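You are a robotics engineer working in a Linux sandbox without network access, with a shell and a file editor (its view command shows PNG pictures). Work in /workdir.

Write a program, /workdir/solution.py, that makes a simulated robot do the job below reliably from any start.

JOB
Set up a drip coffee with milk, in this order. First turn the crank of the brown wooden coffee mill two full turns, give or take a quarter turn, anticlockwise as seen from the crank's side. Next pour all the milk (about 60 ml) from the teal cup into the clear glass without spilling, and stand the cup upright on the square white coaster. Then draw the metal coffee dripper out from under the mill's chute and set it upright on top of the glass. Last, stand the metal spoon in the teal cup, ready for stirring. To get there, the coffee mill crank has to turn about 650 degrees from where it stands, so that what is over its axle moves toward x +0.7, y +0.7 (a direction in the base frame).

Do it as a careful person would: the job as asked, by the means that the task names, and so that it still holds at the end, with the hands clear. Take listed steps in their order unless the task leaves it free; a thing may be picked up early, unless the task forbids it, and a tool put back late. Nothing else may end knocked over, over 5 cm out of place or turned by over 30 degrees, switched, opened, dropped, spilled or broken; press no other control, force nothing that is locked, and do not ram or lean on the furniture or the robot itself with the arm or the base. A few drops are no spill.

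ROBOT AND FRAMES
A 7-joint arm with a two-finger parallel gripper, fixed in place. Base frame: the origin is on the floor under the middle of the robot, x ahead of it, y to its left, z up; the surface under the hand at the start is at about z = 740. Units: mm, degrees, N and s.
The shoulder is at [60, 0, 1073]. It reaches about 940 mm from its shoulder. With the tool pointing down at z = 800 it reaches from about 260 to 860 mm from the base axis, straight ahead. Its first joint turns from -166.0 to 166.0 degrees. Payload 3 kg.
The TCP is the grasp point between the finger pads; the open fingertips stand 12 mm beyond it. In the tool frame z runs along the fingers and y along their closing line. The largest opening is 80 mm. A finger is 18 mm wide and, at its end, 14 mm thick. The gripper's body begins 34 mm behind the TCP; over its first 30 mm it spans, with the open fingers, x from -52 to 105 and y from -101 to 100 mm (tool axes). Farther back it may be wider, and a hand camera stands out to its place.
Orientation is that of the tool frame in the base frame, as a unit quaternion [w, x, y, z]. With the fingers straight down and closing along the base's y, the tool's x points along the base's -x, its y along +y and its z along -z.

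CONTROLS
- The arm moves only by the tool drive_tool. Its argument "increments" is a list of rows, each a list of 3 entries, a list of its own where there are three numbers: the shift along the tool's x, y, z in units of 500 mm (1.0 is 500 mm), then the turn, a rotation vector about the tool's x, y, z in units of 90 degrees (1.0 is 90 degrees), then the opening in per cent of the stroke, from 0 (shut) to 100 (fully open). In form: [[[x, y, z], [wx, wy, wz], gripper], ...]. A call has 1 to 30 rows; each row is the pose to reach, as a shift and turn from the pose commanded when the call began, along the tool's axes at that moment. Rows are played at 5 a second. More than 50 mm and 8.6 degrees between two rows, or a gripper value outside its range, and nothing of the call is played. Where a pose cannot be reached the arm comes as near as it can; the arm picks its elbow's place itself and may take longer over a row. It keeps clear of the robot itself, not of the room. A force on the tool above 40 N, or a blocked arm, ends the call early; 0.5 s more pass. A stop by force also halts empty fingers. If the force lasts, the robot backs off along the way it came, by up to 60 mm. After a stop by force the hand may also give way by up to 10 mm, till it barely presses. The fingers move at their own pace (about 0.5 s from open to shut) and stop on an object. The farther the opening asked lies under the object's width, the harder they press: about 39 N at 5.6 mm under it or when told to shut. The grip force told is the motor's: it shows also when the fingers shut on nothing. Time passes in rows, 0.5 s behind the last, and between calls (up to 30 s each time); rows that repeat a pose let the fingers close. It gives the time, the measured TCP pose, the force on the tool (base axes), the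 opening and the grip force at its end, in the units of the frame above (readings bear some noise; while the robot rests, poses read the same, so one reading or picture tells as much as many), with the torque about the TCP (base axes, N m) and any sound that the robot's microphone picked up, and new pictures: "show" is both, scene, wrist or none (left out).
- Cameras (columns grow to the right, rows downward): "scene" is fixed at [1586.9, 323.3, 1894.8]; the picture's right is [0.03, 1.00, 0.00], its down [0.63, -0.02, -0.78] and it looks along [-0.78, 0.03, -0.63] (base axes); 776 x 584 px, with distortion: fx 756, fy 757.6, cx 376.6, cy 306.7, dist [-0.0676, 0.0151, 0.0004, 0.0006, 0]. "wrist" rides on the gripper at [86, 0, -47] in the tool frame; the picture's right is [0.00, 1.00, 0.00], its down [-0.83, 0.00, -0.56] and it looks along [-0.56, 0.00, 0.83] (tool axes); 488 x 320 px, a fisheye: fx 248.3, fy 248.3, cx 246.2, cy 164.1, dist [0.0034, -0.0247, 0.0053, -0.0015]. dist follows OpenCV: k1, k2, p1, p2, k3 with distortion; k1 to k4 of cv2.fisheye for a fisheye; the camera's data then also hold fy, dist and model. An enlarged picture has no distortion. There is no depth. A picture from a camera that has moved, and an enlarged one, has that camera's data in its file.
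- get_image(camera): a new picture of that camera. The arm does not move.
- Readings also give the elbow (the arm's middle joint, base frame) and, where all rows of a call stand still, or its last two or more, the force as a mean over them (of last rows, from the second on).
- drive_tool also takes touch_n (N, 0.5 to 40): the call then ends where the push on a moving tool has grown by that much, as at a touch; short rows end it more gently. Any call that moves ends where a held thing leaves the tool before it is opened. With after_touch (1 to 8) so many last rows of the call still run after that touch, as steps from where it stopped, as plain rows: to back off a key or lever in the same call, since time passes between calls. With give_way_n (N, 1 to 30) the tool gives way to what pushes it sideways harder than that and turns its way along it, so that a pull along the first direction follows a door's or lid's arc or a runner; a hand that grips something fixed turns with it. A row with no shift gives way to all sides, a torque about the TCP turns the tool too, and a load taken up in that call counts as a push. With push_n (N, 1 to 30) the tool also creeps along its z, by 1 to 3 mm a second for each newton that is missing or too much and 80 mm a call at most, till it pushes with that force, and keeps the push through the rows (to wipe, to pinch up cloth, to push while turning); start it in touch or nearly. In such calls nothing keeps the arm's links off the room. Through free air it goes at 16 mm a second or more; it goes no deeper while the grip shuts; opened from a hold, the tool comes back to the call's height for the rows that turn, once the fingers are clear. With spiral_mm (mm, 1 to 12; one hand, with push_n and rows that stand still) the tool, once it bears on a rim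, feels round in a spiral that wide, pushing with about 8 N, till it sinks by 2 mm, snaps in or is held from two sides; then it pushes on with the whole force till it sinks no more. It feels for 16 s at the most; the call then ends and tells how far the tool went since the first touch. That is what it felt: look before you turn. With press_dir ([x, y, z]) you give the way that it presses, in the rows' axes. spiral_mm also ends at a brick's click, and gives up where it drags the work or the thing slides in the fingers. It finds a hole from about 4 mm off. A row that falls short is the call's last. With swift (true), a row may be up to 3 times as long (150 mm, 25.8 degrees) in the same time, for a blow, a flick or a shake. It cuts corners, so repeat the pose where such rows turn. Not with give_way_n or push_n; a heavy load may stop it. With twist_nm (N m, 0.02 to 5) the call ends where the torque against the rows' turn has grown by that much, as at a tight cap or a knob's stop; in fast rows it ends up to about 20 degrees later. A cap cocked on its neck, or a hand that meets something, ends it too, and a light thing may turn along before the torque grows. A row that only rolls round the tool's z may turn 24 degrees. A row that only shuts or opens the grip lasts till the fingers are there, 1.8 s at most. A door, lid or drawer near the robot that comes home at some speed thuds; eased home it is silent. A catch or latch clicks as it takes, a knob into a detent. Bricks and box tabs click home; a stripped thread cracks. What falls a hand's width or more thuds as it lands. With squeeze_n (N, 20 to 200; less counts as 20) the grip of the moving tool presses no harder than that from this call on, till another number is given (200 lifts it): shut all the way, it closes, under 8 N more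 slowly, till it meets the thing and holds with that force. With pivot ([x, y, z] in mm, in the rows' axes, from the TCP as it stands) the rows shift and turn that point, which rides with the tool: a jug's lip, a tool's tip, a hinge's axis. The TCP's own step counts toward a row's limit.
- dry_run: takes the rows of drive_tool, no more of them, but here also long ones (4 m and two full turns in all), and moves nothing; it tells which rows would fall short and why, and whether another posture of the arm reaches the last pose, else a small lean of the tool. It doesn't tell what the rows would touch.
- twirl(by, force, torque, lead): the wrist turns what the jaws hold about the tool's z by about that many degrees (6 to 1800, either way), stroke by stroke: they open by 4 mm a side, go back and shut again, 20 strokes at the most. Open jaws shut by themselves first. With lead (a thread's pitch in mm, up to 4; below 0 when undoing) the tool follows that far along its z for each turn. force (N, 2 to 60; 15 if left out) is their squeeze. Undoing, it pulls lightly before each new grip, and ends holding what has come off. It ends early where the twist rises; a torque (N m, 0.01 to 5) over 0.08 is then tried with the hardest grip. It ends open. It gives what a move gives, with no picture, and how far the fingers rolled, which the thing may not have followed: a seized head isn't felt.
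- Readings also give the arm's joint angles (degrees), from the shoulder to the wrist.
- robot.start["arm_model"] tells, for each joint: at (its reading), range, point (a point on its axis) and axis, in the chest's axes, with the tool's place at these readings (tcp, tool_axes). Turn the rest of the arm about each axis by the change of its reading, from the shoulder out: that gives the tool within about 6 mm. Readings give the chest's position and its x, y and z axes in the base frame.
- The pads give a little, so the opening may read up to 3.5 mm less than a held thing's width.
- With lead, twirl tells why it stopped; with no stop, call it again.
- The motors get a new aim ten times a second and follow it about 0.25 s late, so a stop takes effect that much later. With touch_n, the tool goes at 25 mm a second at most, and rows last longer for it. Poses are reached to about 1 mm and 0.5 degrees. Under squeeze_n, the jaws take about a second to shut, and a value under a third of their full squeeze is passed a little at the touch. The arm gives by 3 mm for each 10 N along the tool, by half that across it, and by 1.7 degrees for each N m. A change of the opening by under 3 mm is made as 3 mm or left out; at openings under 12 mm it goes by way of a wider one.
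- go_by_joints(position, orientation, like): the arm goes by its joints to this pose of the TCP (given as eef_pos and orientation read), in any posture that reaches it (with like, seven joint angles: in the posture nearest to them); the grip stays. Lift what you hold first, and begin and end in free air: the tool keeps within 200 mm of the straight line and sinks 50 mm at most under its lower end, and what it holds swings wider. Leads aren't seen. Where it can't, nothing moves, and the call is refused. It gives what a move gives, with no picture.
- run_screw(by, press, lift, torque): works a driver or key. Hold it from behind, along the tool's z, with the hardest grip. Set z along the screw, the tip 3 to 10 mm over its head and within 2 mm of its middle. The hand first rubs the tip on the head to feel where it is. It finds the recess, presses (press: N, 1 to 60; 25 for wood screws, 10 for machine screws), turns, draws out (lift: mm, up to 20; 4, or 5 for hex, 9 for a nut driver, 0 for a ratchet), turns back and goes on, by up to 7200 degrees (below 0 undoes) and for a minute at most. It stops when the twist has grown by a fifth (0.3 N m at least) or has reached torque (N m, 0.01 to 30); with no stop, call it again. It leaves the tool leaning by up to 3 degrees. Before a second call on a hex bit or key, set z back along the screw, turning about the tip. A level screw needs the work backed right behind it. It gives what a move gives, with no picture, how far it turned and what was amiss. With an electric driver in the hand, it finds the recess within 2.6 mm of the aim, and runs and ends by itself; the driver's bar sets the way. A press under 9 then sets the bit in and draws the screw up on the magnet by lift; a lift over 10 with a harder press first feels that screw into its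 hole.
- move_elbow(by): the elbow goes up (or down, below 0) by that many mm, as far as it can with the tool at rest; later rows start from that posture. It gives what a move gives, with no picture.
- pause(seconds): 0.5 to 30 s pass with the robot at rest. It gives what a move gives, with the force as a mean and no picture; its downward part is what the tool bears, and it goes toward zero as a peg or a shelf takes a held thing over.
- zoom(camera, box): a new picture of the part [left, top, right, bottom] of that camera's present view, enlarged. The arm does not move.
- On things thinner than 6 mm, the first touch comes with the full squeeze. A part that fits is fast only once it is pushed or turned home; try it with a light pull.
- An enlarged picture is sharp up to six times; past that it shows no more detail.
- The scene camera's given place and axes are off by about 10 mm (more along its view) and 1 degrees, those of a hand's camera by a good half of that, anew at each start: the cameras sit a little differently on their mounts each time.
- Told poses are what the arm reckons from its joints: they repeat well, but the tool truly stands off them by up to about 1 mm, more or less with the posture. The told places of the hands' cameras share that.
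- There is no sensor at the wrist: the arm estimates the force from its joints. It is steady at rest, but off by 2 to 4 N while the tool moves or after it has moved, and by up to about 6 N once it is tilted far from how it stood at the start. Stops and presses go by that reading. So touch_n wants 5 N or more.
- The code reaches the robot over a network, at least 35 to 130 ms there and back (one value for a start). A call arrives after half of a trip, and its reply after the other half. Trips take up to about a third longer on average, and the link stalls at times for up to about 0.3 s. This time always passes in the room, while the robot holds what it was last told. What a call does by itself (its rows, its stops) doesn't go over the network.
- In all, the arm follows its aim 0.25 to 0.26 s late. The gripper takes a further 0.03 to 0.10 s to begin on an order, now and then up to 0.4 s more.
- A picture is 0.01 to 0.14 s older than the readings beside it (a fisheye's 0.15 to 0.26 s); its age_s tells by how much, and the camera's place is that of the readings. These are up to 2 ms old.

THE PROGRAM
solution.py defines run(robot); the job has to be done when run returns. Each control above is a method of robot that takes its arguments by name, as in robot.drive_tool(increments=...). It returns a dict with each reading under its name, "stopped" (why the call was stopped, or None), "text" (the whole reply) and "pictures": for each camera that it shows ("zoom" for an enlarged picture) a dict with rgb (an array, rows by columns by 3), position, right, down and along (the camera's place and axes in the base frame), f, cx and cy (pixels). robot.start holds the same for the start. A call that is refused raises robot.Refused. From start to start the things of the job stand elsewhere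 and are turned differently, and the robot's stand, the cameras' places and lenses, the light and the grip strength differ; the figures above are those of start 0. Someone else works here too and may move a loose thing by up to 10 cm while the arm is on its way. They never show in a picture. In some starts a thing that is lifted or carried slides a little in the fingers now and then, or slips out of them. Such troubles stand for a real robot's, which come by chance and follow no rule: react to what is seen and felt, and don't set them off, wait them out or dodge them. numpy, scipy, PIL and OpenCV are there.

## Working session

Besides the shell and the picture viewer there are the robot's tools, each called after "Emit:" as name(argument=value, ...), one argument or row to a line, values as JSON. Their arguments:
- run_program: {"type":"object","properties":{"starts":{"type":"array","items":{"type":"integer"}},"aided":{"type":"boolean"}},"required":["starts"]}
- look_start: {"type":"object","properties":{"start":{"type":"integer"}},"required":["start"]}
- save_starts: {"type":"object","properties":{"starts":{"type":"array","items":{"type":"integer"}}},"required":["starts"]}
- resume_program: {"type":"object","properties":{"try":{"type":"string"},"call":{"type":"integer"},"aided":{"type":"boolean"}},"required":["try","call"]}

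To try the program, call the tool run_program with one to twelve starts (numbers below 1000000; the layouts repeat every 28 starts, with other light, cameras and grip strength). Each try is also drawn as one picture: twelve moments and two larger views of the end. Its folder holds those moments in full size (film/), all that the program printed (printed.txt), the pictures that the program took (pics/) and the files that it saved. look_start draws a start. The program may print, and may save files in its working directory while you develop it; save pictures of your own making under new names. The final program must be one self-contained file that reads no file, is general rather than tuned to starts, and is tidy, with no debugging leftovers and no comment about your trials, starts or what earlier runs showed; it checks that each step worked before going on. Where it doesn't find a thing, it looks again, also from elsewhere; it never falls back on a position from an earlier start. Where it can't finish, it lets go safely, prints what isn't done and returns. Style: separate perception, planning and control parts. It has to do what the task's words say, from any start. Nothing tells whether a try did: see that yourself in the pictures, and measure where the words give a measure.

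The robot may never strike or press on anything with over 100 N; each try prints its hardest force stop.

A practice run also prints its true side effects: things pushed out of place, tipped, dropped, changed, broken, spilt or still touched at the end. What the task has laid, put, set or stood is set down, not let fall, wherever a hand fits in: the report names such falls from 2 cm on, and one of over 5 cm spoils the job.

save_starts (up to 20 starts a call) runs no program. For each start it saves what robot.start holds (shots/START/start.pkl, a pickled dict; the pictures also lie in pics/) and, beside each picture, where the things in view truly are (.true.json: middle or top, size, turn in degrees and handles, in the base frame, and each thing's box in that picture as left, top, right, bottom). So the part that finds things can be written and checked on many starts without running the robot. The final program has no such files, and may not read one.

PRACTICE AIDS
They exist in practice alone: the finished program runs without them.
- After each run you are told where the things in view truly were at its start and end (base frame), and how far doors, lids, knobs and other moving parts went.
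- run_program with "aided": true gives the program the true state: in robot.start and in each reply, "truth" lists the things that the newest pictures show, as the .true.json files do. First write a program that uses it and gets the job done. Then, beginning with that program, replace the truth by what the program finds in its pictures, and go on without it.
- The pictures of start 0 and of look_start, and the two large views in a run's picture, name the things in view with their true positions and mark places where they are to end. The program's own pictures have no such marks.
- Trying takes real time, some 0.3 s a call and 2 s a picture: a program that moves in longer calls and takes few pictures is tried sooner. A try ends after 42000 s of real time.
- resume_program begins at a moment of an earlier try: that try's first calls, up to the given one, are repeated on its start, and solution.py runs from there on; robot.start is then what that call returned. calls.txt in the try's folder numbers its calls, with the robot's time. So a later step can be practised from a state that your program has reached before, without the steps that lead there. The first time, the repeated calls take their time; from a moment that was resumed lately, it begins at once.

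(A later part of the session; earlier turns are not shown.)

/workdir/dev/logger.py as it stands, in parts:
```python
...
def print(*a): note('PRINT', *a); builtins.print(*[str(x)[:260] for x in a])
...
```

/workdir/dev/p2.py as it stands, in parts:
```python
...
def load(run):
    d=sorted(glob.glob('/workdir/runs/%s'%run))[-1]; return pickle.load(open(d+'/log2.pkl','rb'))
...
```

View /workdir/pics/a.png

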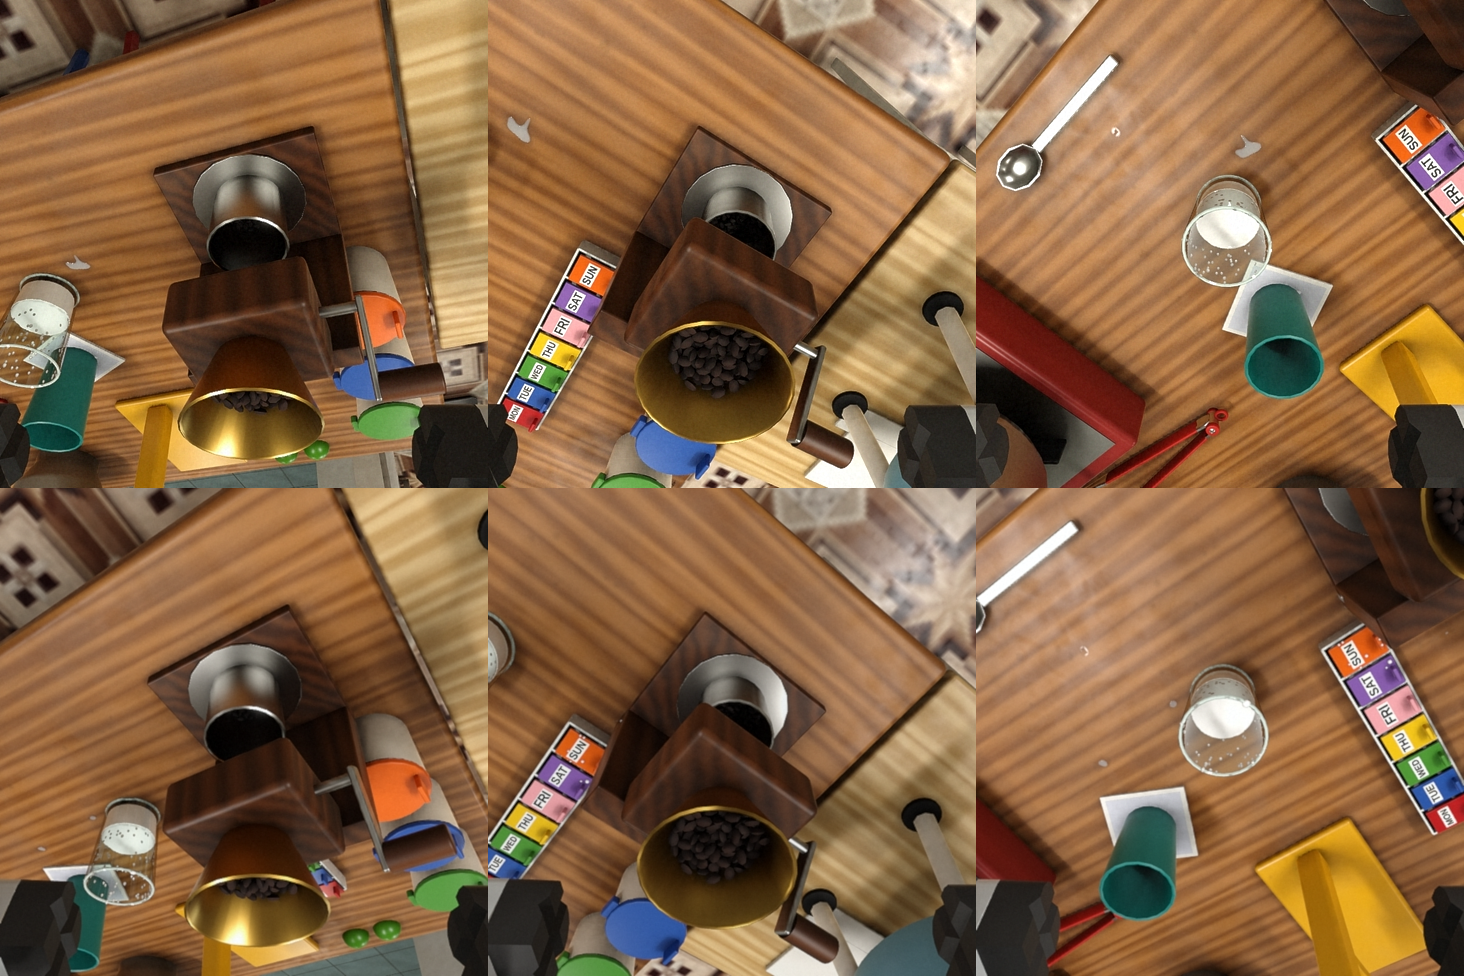

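Emit:
run_program(
  starts=[129,133,135,137,117,122,132,138],
)

```text
start 129: the program ran to its end; ended at 638 s after 384 calls; force stops 0; side effects: none; picture: runs/026_start129/film.png
truly, at the start (base frame, mm): coffee mill crank middle [240.0, 666.0, 897.0], turned to 70.0 degrees (shut 0.0, open 360.0); tooth mug middle [560.0, 328.0, 790.0], turned -27.0 degrees; glass middle [490.0, 477.0, 788.0], turned -101.0 degrees; blank coaster middle [560.0, 577.0, 742.0], turned 50.0 degrees; coffee dripper middle [268.0, 566.0, 782.0], turned -45.0 degrees; spoon middle [410.0, 283.0, 745.0], turned -45.0 degrees; noodle pot middle [721.0, 170.0, 880.0], turned 45.0 degrees; camping stove knob middle [665.0, 29.0, 776.0], turned to 0.0 degrees (shut 0.0, open 160.0)
truly, at the end (base frame, mm): coffee mill crank middle [229.0, 658.0, 917.0], turned to 755.5 degrees (shut 0.0, open 360.0); tooth mug middle [567.0, 578.0, 794.0], turned -6.0 degrees; glass middle [490.0, 477.0, 788.0], turned -101.0 degrees; blank coaster middle [560.0, 577.0, 742.0], turned 50.0 degrees; coffee dripper middle [491.0, 478.0, 865.0], turned -84.0 degrees; spoon middle [584.0, 578.0, 816.0], turned -178.0 degrees; lime press lever middle [726.0, 699.0, 1127.0], turned to -0.0 degrees (shut 0.0, open 63.0); coffee mill hopper middle [278.0, 579.0, 930.0], turned to 0.0 degrees (shut 0.0, open 5.0)
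truly, parts that move: coffee mill crank turns from 0 (shut) to 360 (open) degrees: 70 at the start, 69.8 to 755.5 on the way, 755.5 at the end; camping stove knob turns from 0 (shut) to 160 (open) degrees: 0 at the start, 0 to 0 on the way, 0 at the end; coffee mill hopper turns from 0 (shut) to 5 (open) degrees: 0 at the start, 0 to 0 on the way, 0 at the end; knitting machine crank turns from 0 (shut) to 360 (open) degrees: 0 at the start, 0 to 0 on the way, 0 at the end; knitting machine needle four slides from 0 (shut) to 24 (open) mm: -0 at the start, -0 to -0 on the way, -0 at the end; knitting machine needle three slides from 0 (shut) to 24 (open) mm: -0 at the start, -0 to -0 on the way, -0 at the end; knitting machine needle five slides from 0 (shut) to 24 (open) mm: -0 at the start, -0 to -0 on the way, -0 at the end; knitting machine needle twenty-two slides from 0 (shut) to 24 (open) mm: -0 at the start, -0 to -0 on the way, -0 at the end
While trying to set the dripper on the glass: the fingers missed the dripper
The drip coffee is set up

start 133: the program ran to its end; ended at 626 s after 343 calls; force stops 0; side effects: none; picture: runs/026_start133/film.png
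truly, at the start (base frame, mm): coffee mill crank middle [346.0, 560.0, 897.0], turned to 70.0 degrees (shut 0.0, open 360.0); tooth mug middle [662.0, 198.0, 790.0], turned -92.0 degrees; glass middle [610.0, 436.0, 788.0], turned 39.0 degrees; blank coaster middle [738.0, 371.0, 742.0], turned -163.0 degrees; coffee dripper middle [375.0, 460.0, 782.0], turned -45.0 degrees; spoon middle [516.0, 177.0, 745.0], turned -45.0 degrees; coffee mill hopper middle [385.0, 470.0, 930.0], turned to 0.0 degrees (shut 0.0, open 5.0); coffee mill middle [387.0, 472.0, 822.0], turned -45.0 degrees; knitting machine needle five middle [220.0, 663.0, 915.0], slid to -0.0 (shut 0.0, open 24.0); knitting machine needle four middle [202.0, 659.0, 915.0], slid to -0.0 (shut 0.0, open 24.0); knitting machine needle six middle [235.0, 672.0, 915.0], slid to -0.0 (shut 0.0, open 24.0); knitting machine needle three middle [185.0, 661.0, 915.0], slid to -0.0 (shut 0.0, open 24.0); knitting machine crank middle [94.0, 617.0, 918.0], turned to 0.0 degrees (shut 0.0, open 360.0); knitting machine needle seven middle [248.0, 684.0, 915.0], slid to -0.0 (shut 0.0, open 24.0); knitting machine needle two middle [168.0, 667.0, 915.0], slid to -0.0 (shut 0.0, open 24.0); knitting machine needle eight middle [256.0, 700.0, 915.0], slid to -0.0 (shut 0.0, open 24.0)
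truly, at the end (base frame, mm): coffee mill crank middle [334.0, 550.0, 918.0], turned to 752.1 degrees (shut 0.0, open 360.0); tooth mug middle [737.0, 374.0, 794.0], turned -66.0 degrees; glass middle [610.0, 436.0, 788.0], turned 39.0 degrees; blank coaster middle [738.0, 371.0, 742.0], turned -163.0 degrees; coffee dripper middle [609.0, 435.0, 865.0], turned -70.0 degrees; spoon middle [731.0, 390.0, 816.0], turned -72.0 degrees; coffee mill hopper middle [384.0, 473.0, 930.0], turned to 0.0 degrees (shut 0.0, open 5.0); lime press lever middle [833.0, 592.0, 1127.0], turned to -0.0 degrees (shut 0.0, open 63.0); lime press ram middle [820.0, 580.0, 974.0], slid to -0.0 (shut 0.0, open 49.0); coffee mill middle [386.0, 474.0, 822.0], turned -46.0 degrees
truly, parts that move: coffee mill crank turns from 0 (shut) to 360 (open) degrees: 70 at the start, 69.9 to 752.1 on the way, 752.1 at the end; coffee mill hopper turns from 0 (shut) to 5 (open) degrees: 0 at the start, 0 to 0 on the way, 0 at the end; knitting machine needle five slides from 0 (shut) to 24 (open) mm: -0 at the start, -0 to -0 on the way, -0 at the end; knitting machine needle four slides from 0 (shut) to 24 (open) mm: -0 at the start, -0 to -0 on the way, -0 at the end; knitting machine needle six slides from 0 (shut) to 24 (open) mm: -0 at the start, -0 to -0 on the way, -0 at the end; knitting machine needle three slides from 0 (shut) to 24 (open) mm: -0 at the start, -0 to -0 on the way, -0 at the end; knitting machine crank turns from 0 (shut) to 360 (open) degrees: 0 at the start, 0 to 0 on the way, 0 at the end; knitting machine needle seven slides from 0 (shut) to 24 (open) mm: -0 at the start, -0 to -0 on the way, -0 at the end
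The drip coffee is set up

start 135: the program ran to its end; ended at 559 s after 346 calls; force stops 0; side effects: none; picture: runs/026_start135/film.png
truly, at the start (base frame, mm): coffee mill crank middle [275.0, 560.0, 897.0], turned to 70.0 degrees (shut 0.0, open 360.0); tooth mug middle [394.0, 319.0, 790.0], turned -137.0 degrees; glass middle [573.0, 292.0, 788.0], turned -60.0 degrees; blank coaster middle [562.0, 435.0, 742.0], turned 47.0 degrees; coffee dripper middle [304.0, 460.0, 782.0], turned -45.0 degrees; spoon middle [445.0, 177.0, 745.0], turned -45.0 degrees; coffee mill hopper middle [314.0, 470.0, 930.0], turned to 0.0 degrees (shut 0.0, open 5.0); coffee mill middle [316.0, 472.0, 822.0], turned -45.0 degrees; sugar pot lid middle [345.0, 603.0, 807.0], turned to -0.0 degrees (shut 0.0, open 100.0); knitting machine needle five middle [149.0, 663.0, 915.0], slid to -0.0 (shut 0.0, open 24.0); knitting machine needle six middle [164.0, 672.0, 915.0], slid to -0.0 (shut 0.0, open 24.0); knitting machine needle four middle [131.0, 659.0, 915.0], slid to -0.0 (shut 0.0, open 24.0); knitting machine needle seven middle [177.0, 684.0, 915.0], slid to -0.0 (shut 0.0, open 24.0); sunday lid middle [442.0, 489.0, 764.0], turned to -0.0 degrees (shut 0.0, open 95.0); knitting machine needle three middle [114.0, 661.0, 915.0], slid to -0.0 (shut 0.0, open 24.0); knitting machine needle eight middle [185.0, 700.0, 915.0], slid to -0.0 (shut 0.0, open 24.0)
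truly, at the end (base frame, mm): coffee mill crank middle [264.0, 552.0, 918.0], turned to 754.4 degrees (shut 0.0, open 360.0); tooth mug middle [564.0, 434.0, 794.0], turned 94.0 degrees; glass middle [573.0, 292.0, 788.0], turned -60.0 degrees; blank coaster middle [562.0, 435.0, 742.0], turned 47.0 degrees; coffee dripper middle [573.0, 290.0, 865.0], turned -86.0 degrees; spoon middle [581.0, 432.0, 816.0], turned 174.0 degrees; lime press lever middle [762.0, 593.0, 1127.0], turned to -0.0 degrees (shut 0.0, open 63.0); lime press ram middle [749.0, 580.0, 974.0], slid to -0.0 (shut 0.0, open 49.0); coffee mill hopper middle [313.0, 473.0, 930.0], turned to 0.0 degrees (shut 0.0, open 5.0)
truly, parts that move: coffee mill crank turns from 0 (shut) to 360 (open) degrees: 70 at the start, 70 to 754.4 on the way, 754.4 at the end; coffee mill hopper turns from 0 (shut) to 5 (open) degrees: 0 at the start, 0 to 0 on the way, 0 at the end; sugar pot lid turns from 0 (shut) to 100 (open) degrees: -0 at the start, -0 to -0 on the way, -0 at the end; knitting machine needle five slides from 0 (shut) to 24 (open) mm: -0 at the start, -0 to -0 on the way, -0 at the end; knitting machine needle six slides from 0 (shut) to 24 (open) mm: -0 at the start, -0 to -0 on the way, -0 at the end; knitting machine needle four slides from 0 (shut) to 24 (open) mm: -0 at the start, -0 to -0 on the way, -0 at the end; knitting machine needle seven slides from 0 (shut) to 24 (open) mm: -0 at the start, -0 to -0 on the way, -0 at the end; sunday lid turns from 0 (shut) to 95 (open) degrees: -0 at the start, -0 to -0 on the way, -0 at the end
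The drip coffee is set up

start 137: the program ran to its end; ended at 684 s after 406 calls; force stops 0; side effects: coffee spoon is still touched; picture: runs/026_start137/film.png
truly, at the start (base frame, mm): coffee mill crank middle [346.0, 560.0, 897.0], turned to 70.0 degrees (shut 0.0, open 360.0); tooth mug middle [681.0, 193.0, 790.0], turned -177.0 degrees; glass middle [581.0, 291.0, 788.0], turned -34.0 degrees; blank coaster middle [730.0, 361.0, 742.0], turned 146.0 degrees; coffee dripper middle [375.0, 460.0, 782.0], turned -45.0 degrees; spoon middle [516.0, 177.0, 745.0], turned -45.0 degrees; coffee mill hopper middle [385.0, 470.0, 930.0], turned to 0.0 degrees (shut 0.0, open 5.0); coffee mill middle [387.0, 472.0, 822.0], turned -45.0 degrees; knitting machine needle five middle [220.0, 663.0, 915.0], slid to -0.0 (shut 0.0, open 24.0); knitting machine needle six middle [235.0, 672.0, 915.0], slid to -0.0 (shut 0.0, open 24.0); knitting machine needle four middle [202.0, 659.0, 915.0], slid to -0.0 (shut 0.0, open 24.0); knitting machine needle seven middle [248.0, 684.0, 915.0], slid to -0.0 (shut 0.0, open 24.0); knitting machine needle three middle [185.0, 661.0, 915.0], slid to -0.0 (shut 0.0, open 24.0); knitting machine needle eight middle [256.0, 700.0, 915.0], slid to -0.0 (shut 0.0, open 24.0); knitting machine needle two middle [168.0, 667.0, 915.0], slid to -0.0 (shut 0.0, open 24.0); knitting machine needle nine middle [260.0, 717.0, 915.0], slid to -0.0 (shut 0.0, open 24.0)
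truly, at the end (base frame, mm): coffee mill crank middle [335.0, 551.0, 918.0], turned to 754.2 degrees (shut 0.0, open 360.0); tooth mug middle [729.0, 360.0, 794.0], turned -157.0 degrees; glass middle [581.0, 291.0, 788.0], turned -34.0 degrees; blank coaster middle [730.0, 361.0, 742.0], turned 146.0 degrees; coffee dripper middle [581.0, 290.0, 865.0], turned -69.0 degrees; spoon middle [732.0, 374.0, 940.0], turned -102.0 degrees; lime press ram middle [820.0, 580.0, 974.0], slid to -0.0 (shut 0.0, open 49.0); lime press middle [813.0, 573.0, 883.0], turned 135.0 degrees; lime press lever middle [833.0, 592.0, 1127.0], turned to -0.0 degrees (shut 0.0, open 63.0); friday lid middle [561.0, 537.0, 764.0], turned to -0.0 degrees (shut 0.0, open 95.0); thursday lid middle [585.0, 561.0, 764.0], turned to -0.0 degrees (shut 0.0, open 95.0); saturday lid middle [536.0, 513.0, 764.0], turned to -0.0 degrees (shut 0.0, open 95.0); wednesday lid middle [609.0, 585.0, 764.0], turned to -0.0 degrees (shut 0.0, open 95.0); vitamin tablet middle [563.0, 535.0, 746.0], turned -135.0 degrees; pill box middle [587.0, 559.0, 750.0], turned -135.0 degrees; vitamin tablet middle [587.0, 559.0, 746.0], turned -135.0 degrees
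truly, parts that move: coffee mill crank turns from 0 (shut) to 360 (open) degrees: 70 at the start, 69.5 to 754.2 on the way, 754.2 at the end; coffee mill hopper turns from 0 (shut) to 5 (open) degrees: 0 at the start, 0 to 0 on the way, 0 at the end; knitting machine needle five slides from 0 (shut) to 24 (open) mm: -0 at the start, -0 to -0 on the way, -0 at the end; knitting machine needle six slides from 0 (shut) to 24 (open) mm: -0 at the start, -0 to -0 on the way, -0 at the end; knitting machine needle four slides from 0 (shut) to 24 (open) mm: -0 at the start, -0 to -0 on the way, -0 at the end; knitting machine needle seven slides from 0 (shut) to 24 (open) mm: -0 at the start, -0 to -0 on the way, -0 at the end; knitting machine needle three slides from 0 (shut) to 24 (open) mm: -0 at the start, -0 to -0 on the way, -0 at the end; knitting machine needle eight slides from 0 (shut) to 24 (open) mm: -0 at the start, -0 to -0 on the way, -0 at the end
While trying to pour the milk: the fingers met something short of the cup
While trying to stand the spoon in the cup: the spoon has been moved
While trying to stand the spoon in the cup: the spoon did not come down where it should
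While trying to stand the spoon in the cup: the spoon did not come down where it should
While trying to stand the spoon in the cup: no clear way to put the spoon aside
While trying to stand the spoon in the cup: no clear way to put the spoon aside
While trying to stand the spoon in the cup: no clear way to put the spoon aside
While standing clear: no clear way to put the spoon aside
Not done: stand the spoon in the cup

start 117: the program ran to its end; ended at 645 s after 384 calls; force stops 0; side effects: none; picture: runs/026_start117/film.png
truly, at the start (base frame, mm): coffee mill crank middle [311.0, 524.0, 897.0], turned to 70.0 degrees (shut 0.0, open 360.0); tooth mug middle [727.0, 239.0, 790.0], turned -88.0 degrees; glass middle [463.0, 272.0, 788.0], turned -16.0 degrees; blank coaster middle [639.0, 388.0, 742.0], turned -113.0 degrees; coffee dripper middle [339.0, 424.0, 782.0], turned -45.0 degrees; spoon middle [481.0, 141.0, 745.0], turned -45.0 degrees; coffee mill hopper middle [350.0, 435.0, 930.0], turned to 0.0 degrees (shut 0.0, open 5.0); coffee mill middle [352.0, 437.0, 822.0], turned -45.0 degrees
truly, at the end (base frame, mm): coffee mill crank middle [299.0, 515.0, 918.0], turned to 752.1 degrees (shut 0.0, open 360.0); tooth mug middle [642.0, 389.0, 794.0], turned 62.0 degrees; glass middle [463.0, 272.0, 788.0], turned -16.0 degrees; blank coaster middle [639.0, 388.0, 742.0], turned -113.0 degrees; coffee dripper middle [463.0, 273.0, 865.0], turned -36.0 degrees; spoon middle [659.0, 385.0, 816.0], turned 163.0 degrees; coffee mill hopper middle [349.0, 437.0, 930.0], turned to 0.0 degrees (shut 0.0, open 5.0); lime press lever middle [797.0, 557.0, 1127.0], turned to -0.0 degrees (shut 0.0, open 63.0); coffee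 mill middle [351.0, 439.0, 822.0], turned -46.0 degrees
truly, parts that move: coffee mill crank turns from 0 (shut) to 360 (open) degrees: 70 at the start, 69.3 to 752.1 on the way, 752.1 at the end; coffee mill hopper turns from 0 (shut) to 5 (open) degrees: 0 at the start, 0 to 0 on the way, 0 at the end; knitting machine crank turns from 0 (shut) to 360 (open) degrees: 0 at the start, 0 to 0 on the way, 0 at the end; sugar pot lid turns from 0 (shut) to 100 (open) degrees: -0 at the start, -0 to -0 on the way, -0 at the end; knitting machine needle ring turns from 0 (shut) to 360 (open) degrees: 0 at the start, 0 to 0 on the way, 0 at the end; sunday lid turns from 0 (shut) to 95 (open) degrees: -0 at the start, -0 to -0 on the way, -0 at the end; knitting machine needle five slides from 0 (shut) to 24 (open) mm: -0 at the start, -0 to -0 on the way, -0 at the end; knitting machine needle six slides from 0 (shut) to 24 (open) mm: -0 at the start, -0 to -0 on the way, -0 at the end
The drip coffee is set up

start 122: the program ran to its end; ended at 616 s after 370 calls; force stops 0; side effects: none; picture: runs/026_start122/film.png
truly, at the start (base frame, mm): coffee mill crank middle [205.0, 489.0, 897.0], turned to 70.0 degrees (shut 0.0, open 360.0); tooth mug middle [498.0, 310.0, 790.0], turned -69.0 degrees; glass middle [346.0, 301.0, 788.0], turned 145.0 degrees; blank coaster middle [561.0, 178.0, 742.0], turned -145.0 degrees; coffee dripper middle [233.0, 389.0, 782.0], turned -45.0 degrees; spoon middle [375.0, 106.0, 745.0], turned -45.0 degrees; noodle pot middle [686.0, -7.0, 880.0], turned 45.0 degrees; coffee mill hopper middle [244.0, 400.0, 930.0], turned to 0.0 degrees (shut 0.0, open 5.0); camping stove middle [718.0, -39.0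, 790.0], turned -45.0 degrees; camping stove knob middle [630.0, -148.0, 776.0], turned to 0.0 degrees (shut 0.0, open 160.0)
truly, at the end (base frame, mm): coffee mill crank middle [195.0, 481.0, 917.0], turned to 755.1 degrees (shut 0.0, open 360.0); tooth mug middle [562.0, 181.0, 794.0], turned 161.0 degrees; glass middle [346.0, 301.0, 788.0], turned 145.0 degrees; blank coaster middle [561.0, 178.0, 742.0], turned -145.0 degrees; coffee dripper middle [346.0, 302.0, 865.0], turned -88.0 degrees; spoon middle [567.0, 198.0, 816.0], turned -110.0 degrees; coffee mill hopper middle [244.0, 402.0, 930.0], turned to 0.0 degrees (shut 0.0, open 5.0); lime press lever middle [691.0, 522.0, 1127.0], turned to -0.0 degrees (shut 0.0, open 63.0); coffee mill middle [246.0, 403.0, 822.0], turned -46.0 degrees; lime press ram middle [679.0, 509.0, 974.0], slid to -0.0 (shut 0.0, open 49.0)
truly, parts that move: coffee mill crank turns from 0 (shut) to 360 (open) degrees: 70 at the start, 69.9 to 755.1 on the way, 755.1 at the end; coffee mill hopper turns from 0 (shut) to 5 (open) degrees: 0 at the start, 0 to 0 on the way, 0 at the end; camping stove knob turns from 0 (shut) to 160 (open) degrees: 0 at the start, 0 to 0 on the way, 0 at the end; sugar pot lid turns from 0 (shut) to 100 (open) degrees: -0 at the start, -0 to -0 on the way, -0 at the end; sunday lid turns from 0 (shut) to 95 (open) degrees: -0 at the start, -0 to -0 on the way, -0 at the end; saturday lid turns from 0 (shut) to 95 (open) degrees: -0 at the start, -0 to -0 on the way, -0 at the end; salt pot lid turns from 0 (shut) to 100 (open) degrees: -0 at the start, -0 to -0 on the way, -0 at the end; friday lid turns from 0 (shut) to 95 (open) degrees: -0 at the start, -0 to -0 on the way, -0 at the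 end
While trying to stand the spoon in the cup: the spoon is not where it was
The drip coffee is set up

start 132: the program ran to its end; ended at 513 s after 287 calls; force stops 0; side effects: tooth mug is still touched; picture: runs/026_start132/film.png
truly, at the start (base frame, mm): coffee mill crank middle [311.0, 524.0, 897.0], turned to 70.0 degrees (shut 0.0, open 360.0); tooth mug middle [556.0, 386.0, 790.0], turned -88.0 degrees; glass middle [684.0, 329.0, 788.0], turned -26.0 degrees; blank coaster middle [723.0, 222.0, 742.0], turned 57.0 degrees; coffee dripper middle [339.0, 424.0, 782.0], turned -45.0 degrees; spoon middle [481.0, 141.0, 745.0], turned -45.0 degrees; coffee mill hopper middle [350.0, 435.0, 930.0], turned to 0.0 degrees (shut 0.0, open 5.0); coffee mill middle [352.0, 437.0, 822.0], turned -45.0 degrees; sugar pot lid middle [380.0, 567.0, 807.0], turned to -0.0 degrees (shut 0.0, open 100.0); sunday lid middle [477.0, 453.0, 764.0], turned to -0.0 degrees (shut 0.0, open 95.0); knitting machine needle six middle [200.0, 636.0, 915.0], slid to -0.0 (shut 0.0, open 24.0); knitting machine needle five middle [184.0, 628.0, 915.0], slid to -0.0 (shut 0.0, open 24.0); saturday lid middle [501.0, 478.0, 764.0], turned to -0.0 degrees (shut 0.0, open 95.0); knitting machine needle four middle [167.0, 624.0, 915.0], slid to -0.0 (shut 0.0, open 24.0); friday lid middle [525.0, 502.0, 764.0], turned to -0.0 degrees (shut 0.0, open 95.0); sugar pot middle [382.0, 566.0, 771.0], turned -135.0 degrees
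truly, at the end (base frame, mm): coffee mill crank middle [300.0, 517.0, 918.0], turned to 753.6 degrees (shut 0.0, open 360.0); tooth mug middle [624.0, 153.0, 822.0], turned -91.0 degrees; glass middle [684.0, 329.0, 788.0], turned -26.0 degrees; blank coaster middle [723.0, 222.0, 742.0], turned 57.0 degrees; coffee dripper middle [338.0, 428.0, 782.0], turned -46.0 degrees; spoon middle [481.0, 141.0, 745.0], turned -45.0 degrees; noodle pot middle [803.0, 14.0, 880.0], turned 42.0 degrees; camping stove middle [824.0, -4.0, 790.0], turned -45.0 degrees; tongs middle [916.0, 201.0, 755.0], turned -45.0 degrees; sunday lid middle [477.0, 453.0, 764.0], turned to -0.0 degrees (shut 0.0, open 95.0); vitamin tablet middle [479.0, 451.0, 746.0], turned -135.0 degrees; saturday lid middle [501.0, 478.0, 764.0], turned to -0.0 degrees (shut 0.0, open 95.0); vitamin tablet middle [503.0, 475.0, 746.0], turned -135.0 degrees; camping stove can cover middle [904.0, -92.0, 820.0], turned to -0.0 degrees (shut 0.0, open 110.0); friday lid middle [525.0, 502.0, 764.0], turned to -0.0 degrees (shut 0.0, open 95.0); vitamin tablet middle [528.0, 499.0, 746.0], turned -135.0 degrees
truly, parts that move: coffee mill crank turns from 0 (shut) to 360 (open) degrees: 70 at the start, 69.6 to 753.6 on the way, 753.6 at the end; coffee mill hopper turns from 0 (shut) to 5 (open) degrees: 0 at the start, 0 to 0 on the way, 0 at the end; sugar pot lid turns from 0 (shut) to 100 (open) degrees: -0 at the start, -0 to -0 on the way, -0 at the end; sunday lid turns from 0 (shut) to 95 (open) degrees: -0 at the start, -0 to -0 on the way, -0 at the end; knitting machine needle six slides from 0 (shut) to 24 (open) mm: -0 at the start, -0 to -0 on the way, -0 at the end; knitting machine needle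 five slides from 0 (shut) to 24 (open) mm: -0 at the start, -0 to -0 on the way, -0 at the end; saturday lid turns from 0 (shut) to 95 (open) degrees: -0 at the start, -0 to -0 on the way, -0 at the end; knitting machine needle four slides from 0 (shut) to 24 (open) mm: -0 at the start, -0 to -0 on the way, -0 at the end
While trying to pour the milk: the cup has slid in the fingers
While trying to pour the milk: stopped in row 18: the arm was blocked (hand on something outside); the commanded pose is now the measured one
While trying to pour the milk: stopped in row 16: the arm was blocked (hand on something outside); the commanded pose is now the measured one
While trying to pour the milk: the cup did not come down where it should
While trying to pour the milk: stopped in row 18: the arm was blocked; the commanded pose is now the measured one
While trying to pour the milk: the cup did not come down where it should
While standing clear: the cup did not come down where it should
Not done: stand the cup on the coaster
Not done: set the dripper on the glass
Not done: stand the spoon in the cup

start 138: the program ran to its end; ended at 660 s after 379 calls; force stops 0; side effects: none; picture: runs/026_start138/film.png
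truly, at the start (base frame, mm): coffee mill crank middle [240.0, 595.0, 897.0], turned to 70.0 degrees (shut 0.0, open 360.0); tooth mug middle [628.0, 331.0, 790.0], turned -82.0 degrees; glass middle [404.0, 320.0, 788.0], turned -50.0 degrees; blank coaster middle [553.0, 424.0, 742.0], turned 174.0 degrees; coffee dripper middle [269.0, 495.0, 782.0], turned -45.0 degrees; spoon middle [410.0, 212.0, 745.0], turned -45.0 degrees; coffee mill hopper middle [279.0, 506.0, 930.0], turned to 0.0 degrees (shut 0.0, open 5.0); knitting machine crank middle [-13.0, 652.0, 918.0], turned to 0.0 degrees (shut 0.0, open 360.0); knitting machine needle four middle [96.0, 695.0, 915.0], slid to -0.0 (shut 0.0, open 24.0); knitting machine needle five middle [113.0, 699.0, 915.0], slid to -0.0 (shut 0.0, open 24.0); knitting machine needle three middle [78.0, 696.0, 915.0], slid to -0.0 (shut 0.0, open 24.0); knitting machine needle six middle [129.0, 707.0, 915.0], slid to -0.0 (shut 0.0, open 24.0); knitting machine needle two middle [62.0, 702.0, 915.0], slid to -0.0 (shut 0.0, open 24.0); coffee mill middle [281.0, 507.0, 822.0], turned -45.0 degrees; knitting machine needle seven middle [141.0, 720.0, 915.0], slid to -0.0 (shut 0.0, open 24.0); knitting machine needle one middle [48.0, 713.0, 915.0], slid to -0.0 (shut 0.0, open 24.0)
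truly, at the end (base frame, mm): coffee mill crank middle [229.0, 586.0, 918.0], turned to 752.7 degrees (shut 0.0, open 360.0); tooth mug middle [556.0, 424.0, 794.0], turned -57.0 degrees; glass middle [404.0, 320.0, 788.0], turned -50.0 degrees; blank coaster middle [553.0, 424.0, 742.0], turned 174.0 degrees; coffee dripper middle [405.0, 318.0, 865.0], turned -102.0 degrees; spoon middle [573.0, 420.0, 816.0], turned 169.0 degrees; coffee mill hopper middle [279.0, 508.0, 930.0], turned to 0.0 degrees (shut 0.0, open 5.0); lime press lever middle [726.0, 628.0, 1127.0], turned to -0.0 degrees (shut 0.0, open 63.0); coffee mill middle [281.0, 509.0, 822.0], turned -46.0 degrees
truly, parts that move: coffee mill crank turns from 0 (shut) to 360 (open) degrees: 70 at the start, 69.3 to 752.7 on the way, 752.7 at the end; coffee mill hopper turns from 0 (shut) to 5 (open) degrees: 0 at the start, 0 to 0 on the way, 0 at the end; knitting machine crank turns from 0 (shut) to 360 (open) degrees: 0 at the start, 0 to 0 on the way, 0 at the end; knitting machine needle four slides from 0 (shut) to 24 (open) mm: -0 at the start, -0 to -0 on the way, -0 at the end; knitting machine needle five slides from 0 (shut) to 24 (open) mm: -0 at the start, -0 to -0 on the way, -0 at the end; knitting machine needle three slides from 0 (shut) to 24 (open) mm: -0 at the start, -0 to -0 on the way, -0 at the end; knitting machine needle six slides from 0 (shut) to 24 (open) mm: -0 at the start, -0 to -0 on the way, -0 at the end; knitting machine needle two slides from 0 (shut) to 24 (open) mm: -0 at the start, -0 to -0 on the way, -0 at the end
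The drip coffee is set up
```

```bash
cd /workdir; ls runs/026_start132/pics | grep png | tr '\n' ' '; echo; sed -n 140,290p runs/026_start132/calls.txt | awk '{printf "%s:%s:%s ", $1,$2,substr($4,1,5)}'; echo; cat runs/026_start132/pics/$(ls runs/026_start132/pics | grep wrist.json | tail -1)
```

```text
000_scene.png 000_wrist.png 003_wrist.png 007_wrist.png 010_wrist.png 014_wrist.png 018_wrist.png 022_wrist.png 026_wrist.png 029_wrist.png 033_wrist.png 037_wrist.png 040_wrist.png 044_zoom.png 048_zoom.png 051_zoom.png 055_zoom.png 061_wrist.png 140_zoom.png 143_zoom.png 146_zoom.png 150_zoom.png 153_zoom.png 156_zoom.png 159_zoom.png 163_zoom.png 166_zoom.png 169_zoom.png 175_wrist.png 179_wrist.png 186_wrist.png 196_zoom.png 199_zoom.png 202_zoom.png 205_zoom.png 208_zoom.png 212_zoom.png 217_wrist.png 221_wrist.png 228_wrist.png 231_wrist.png 233_wrist.png 236_wrist.png 238_wrist.png 248_wrist.png 250_wrist.png 254_wrist.png 256_wrist.png 273_wrist.png 275_wrist.png 278_wrist.png 280_wrist.png 290_wrist.png 292_wrist.png 296_wrist.png 298_wrist.png 306_wrist.png 308_zoom.png 312_wrist.png 314_wrist.png 
140:268.3:zoom 141:270.5:go_by 142:271.6:pause 143:271.7:zoom 144:276.8:go_by 145:278.0:drive 146:281.2:drive 147:282.3:pause 148:282.4:get_i 149:283.5:drive 150:285.7:drive 151:286.9:pause 152:287.0:get_i 153:288.1:drive 154:290.3:drive 155:291.5:drive 156:292.7:drive 157:293.8:pause 158:293.9:get_i 159:298.0:drive 160:299.2:drive 161:300.1:move_ 162:301.2:pause 163:303.0:drive 164:306.3:drive 165:310.1:go_by 166:311.2:pause 167:311.3:zoom 168:313.6:go_by 169:314.7:pause 170:314.9:zoom 171:317.5:go_by 172:318.6:pause 173:318.7:zoom 174:321.1:go_by 175:322.2:pause 176:322.3:zoom 177:324.4:go_by 178:325.5:pause 179:325.6:zoom 180:327.7:go_by 181:328.9:pause 182:329.0:zoom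 183:333.5:go_by 184:334.6:drive 185:337.8:drive 186:338.9:pause 187:339.0:get_i 188:340.3:drive 189:342.5:drive 190:343.6:pause 191:343.7:get_i 192:344.8:drive 193:346.9:drive 194:348.6:drive 195:349.9:drive 196:351.0:pause 197:351.1:get_i 198:355.4:drive 199:356.5:pause 200:356.6:get_i 201:357.7:pause 202:357.9:get_i 203:360.3:drive 204:361.4:pause 205:361.5:get_i 206:362.7:pause 207:362.8:get_i 208:367.1:drive 209:371.2:drive 210:375.0:drive 211:375.9:move_ 212:377.0:pause 213:380.6:drive 214:383.8:drive 215:384.9:pause 216:385.0:get_i 217:386.2:pause 218:386.3:get_i 219:388.9:drive 220:390.1:pause 221:390.2:get_i 222:391.3:pause 223:391.4:get_i 224:395.9:drive 225:399.6:drive 226:403.5:drive 227:404.6:move_ 228:405.7:pause 229:409.1:drive 230:412.1:drive 231:413.1:drive 232:416.5:drive 233:417.8:drive 234:418.6:move_ 235:419.8:pause 236:423.1:drive 237:425.9:drive 238:427.0:pause 239:427.1:get_i 240:428.3:pause 241:428.4:get_i 242:431.1:drive 243:432.2:pause 244:432.3:get_i 245:433.5:pause 246:433.6:get_i 247:438.1:drive 248:442.4:drive 249:446.4:drive 250:447.5:move_ 251:448.6:pause 252:452.4:drive 253:455.6:drive 254:456.7:pause 255:456.9:get_i 256:458.0:pause 257:458.1:get_i 258:461.0:drive 259:462.1:pause 260:462.2:get_i 261:463.4:pause 262:463.5:get_i 263:467.6:drive 264:471.6:drive 265:475.2:pause 266:478.6:drive 267:479.5:move_ 268:483.7:drive 269:484.8:pause 270:484.9:get_i 271:486.1:pause 272:486.2:zoom 273:489.3:drive 274:490.4:pause 275:490.5:get_i 276:491.7:pause 277:491.8:get_i 278:494.1:drive 279:495.2:drive 280:498.6:drive 281:499.8:drive 282:500.7:move_ 283:501.8:pause 284:506.9:drive 285:507.9:drive 286:511.3:drive 287:512.5:drive 
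{"position": [727.9, 221.3, 947.2], "right": [-0.1146, -0.9934, -0.0067], "down": [-0.9779, 0.1116, 0.1767], "along": [-0.1748, 0.0268, -0.9842], "f": 248.3, "cx": 246.2, "cy": 164.1, "fy": 248.3, "dist": [0.0034, -0.0247, 0.0053, -0.0015], "model": "fisheye", "age_s": 0.184}
```

View /workdir/runs/026_start132/film.png

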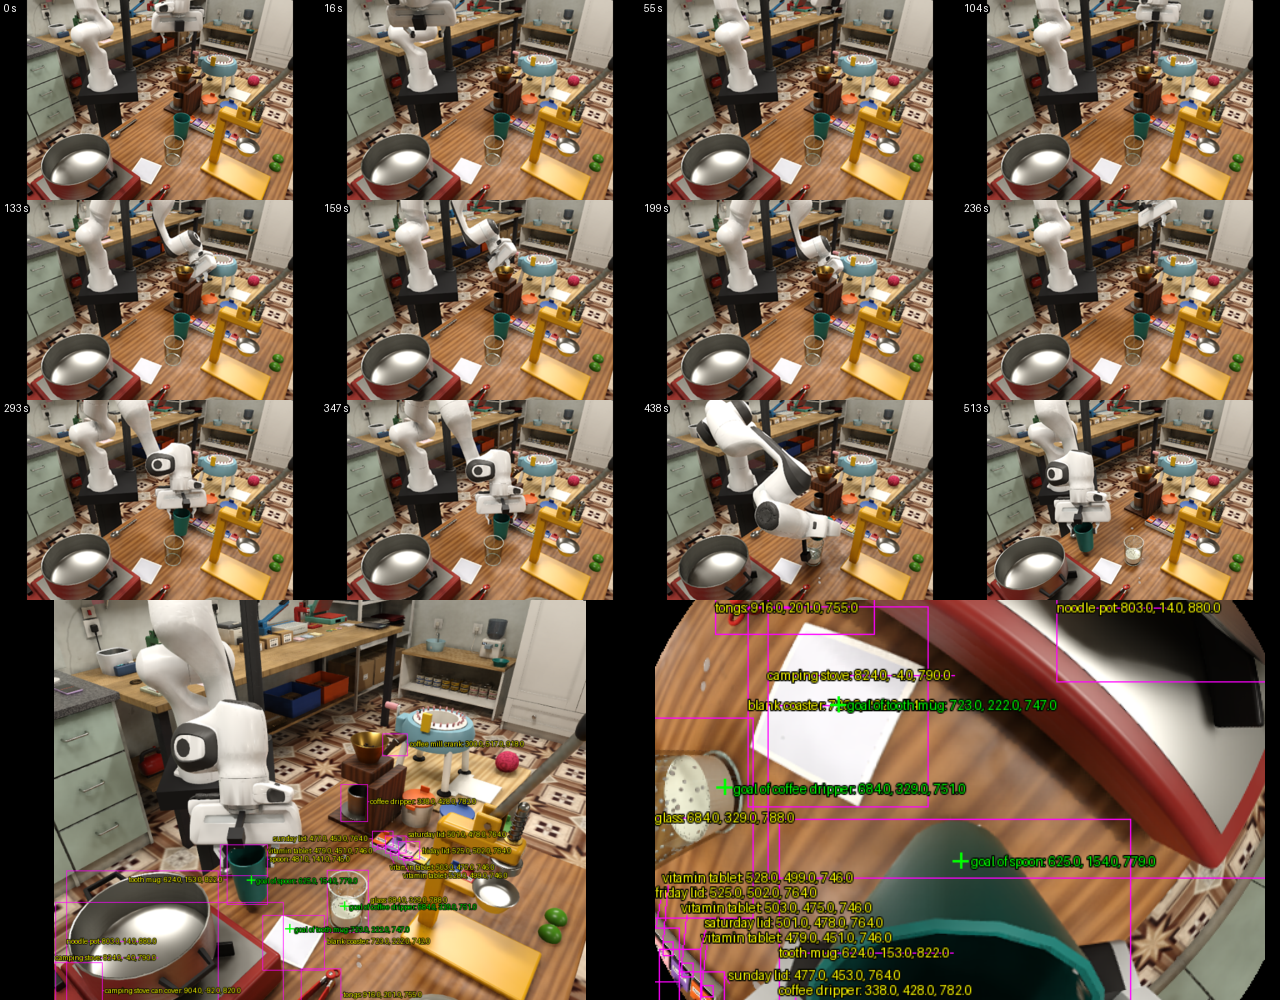

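```bash
cd /workdir; cat > dev/p3.py <<'E'
# montage of a run's own pictures: RUN COLS numbers
import sys,glob,cv2,numpy as np,json
run,cols=sys.argv[1],int(sys.argv[2]); ims=[]
for k in sys.argv[3:]:
    f=glob.glob('/workdir/runs/%s/pics/%03d_*.png'%(run,int(k)))[-1]; im=cv2.imread(f)
    if im.shape[0]>320: im=np.pad(cv2.resize(im,(320,320),interpolation=cv2.INTER_AREA),((0,0),(0,168),(0,0)))
    cv2.putText(im,k,(5,15),0,.5,(255,0,255),1); ims.append(im); j=json.load(open(f[:-3]+'json')); print(k,j['position'],j['along'],j['right'])
while len(ims)%cols: ims.append(ims[0]*0)
cv2.imwrite('/workdir/pics/a.png',np.vstack([np.hstack(ims[i:i+cols]) for i in range(0,len(ims),cols)]))
E
python dev/p3.py 026_start132 3 179 186 221 228 233 238 250 256 275 280 292 298; ls runs/026_start132/film
```

```text
179 [599.1, 382.9, 938.6] [-0.1763, 0.0074, -0.9843] [-0.0349, -0.9994, -0.0013]
186 [614.8, 381.6, 929.4] [-0.1764, 0.0072, -0.9843] [-0.0344, -0.9994, -0.0012]
221 [599.1, 381.0, 938.5] [-0.1759, 0.0075, -0.9843] [-0.0368, -0.9994, -0.001]
228 [615.3, 380.0, 929.2] [-0.1763, 0.0068, -0.9843] [-0.0369, -0.9994, -0.0003]
233 [651.0, 366.7, 1028.7] [-0.1225, 0.1326, -0.9836] [-0.7325, -0.6808, -0.0006]
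238 [727.2, 282.2, 918.3] [-0.5209, 0.5648, -0.6401] [-0.7333, -0.68, -0.0032]
250 [654.0, 362.0, 1036.2] [-0.1213, 0.1282, -0.9843] [-0.7342, -0.6789, 0.0021]
256 [735.8, 286.5, 910.0] [-0.3683, 0.6643, -0.6504] [-0.7634, -0.6153, -0.1962]
275 [641.7, 345.8, 1036.8] [-0.1659, 0.0663, -0.9839] [-0.3852, -0.9228, 0.0028]
280 [741.8, 306.0, 909.6] [-0.6154, 0.4505, -0.6468] [-0.4331, -0.8789, -0.2]
292 [654.7, 361.0, 1037.9] [-0.1195, 0.1352, -0.9836] [-0.7364, -0.6766, -0.0035]
298 [720.1, 280.7, 917.1] [-0.187, 0.728, -0.6596] [-0.7524, -0.5379, -0.3803]
00_0s.png
01_16s.png
02_55s.png
03_104s.png
04_133s.png
05_159s.png
06_199s.png
07_236s.png
08_293s.png
09_347s.png
10_438s.png
11_513s.png
```

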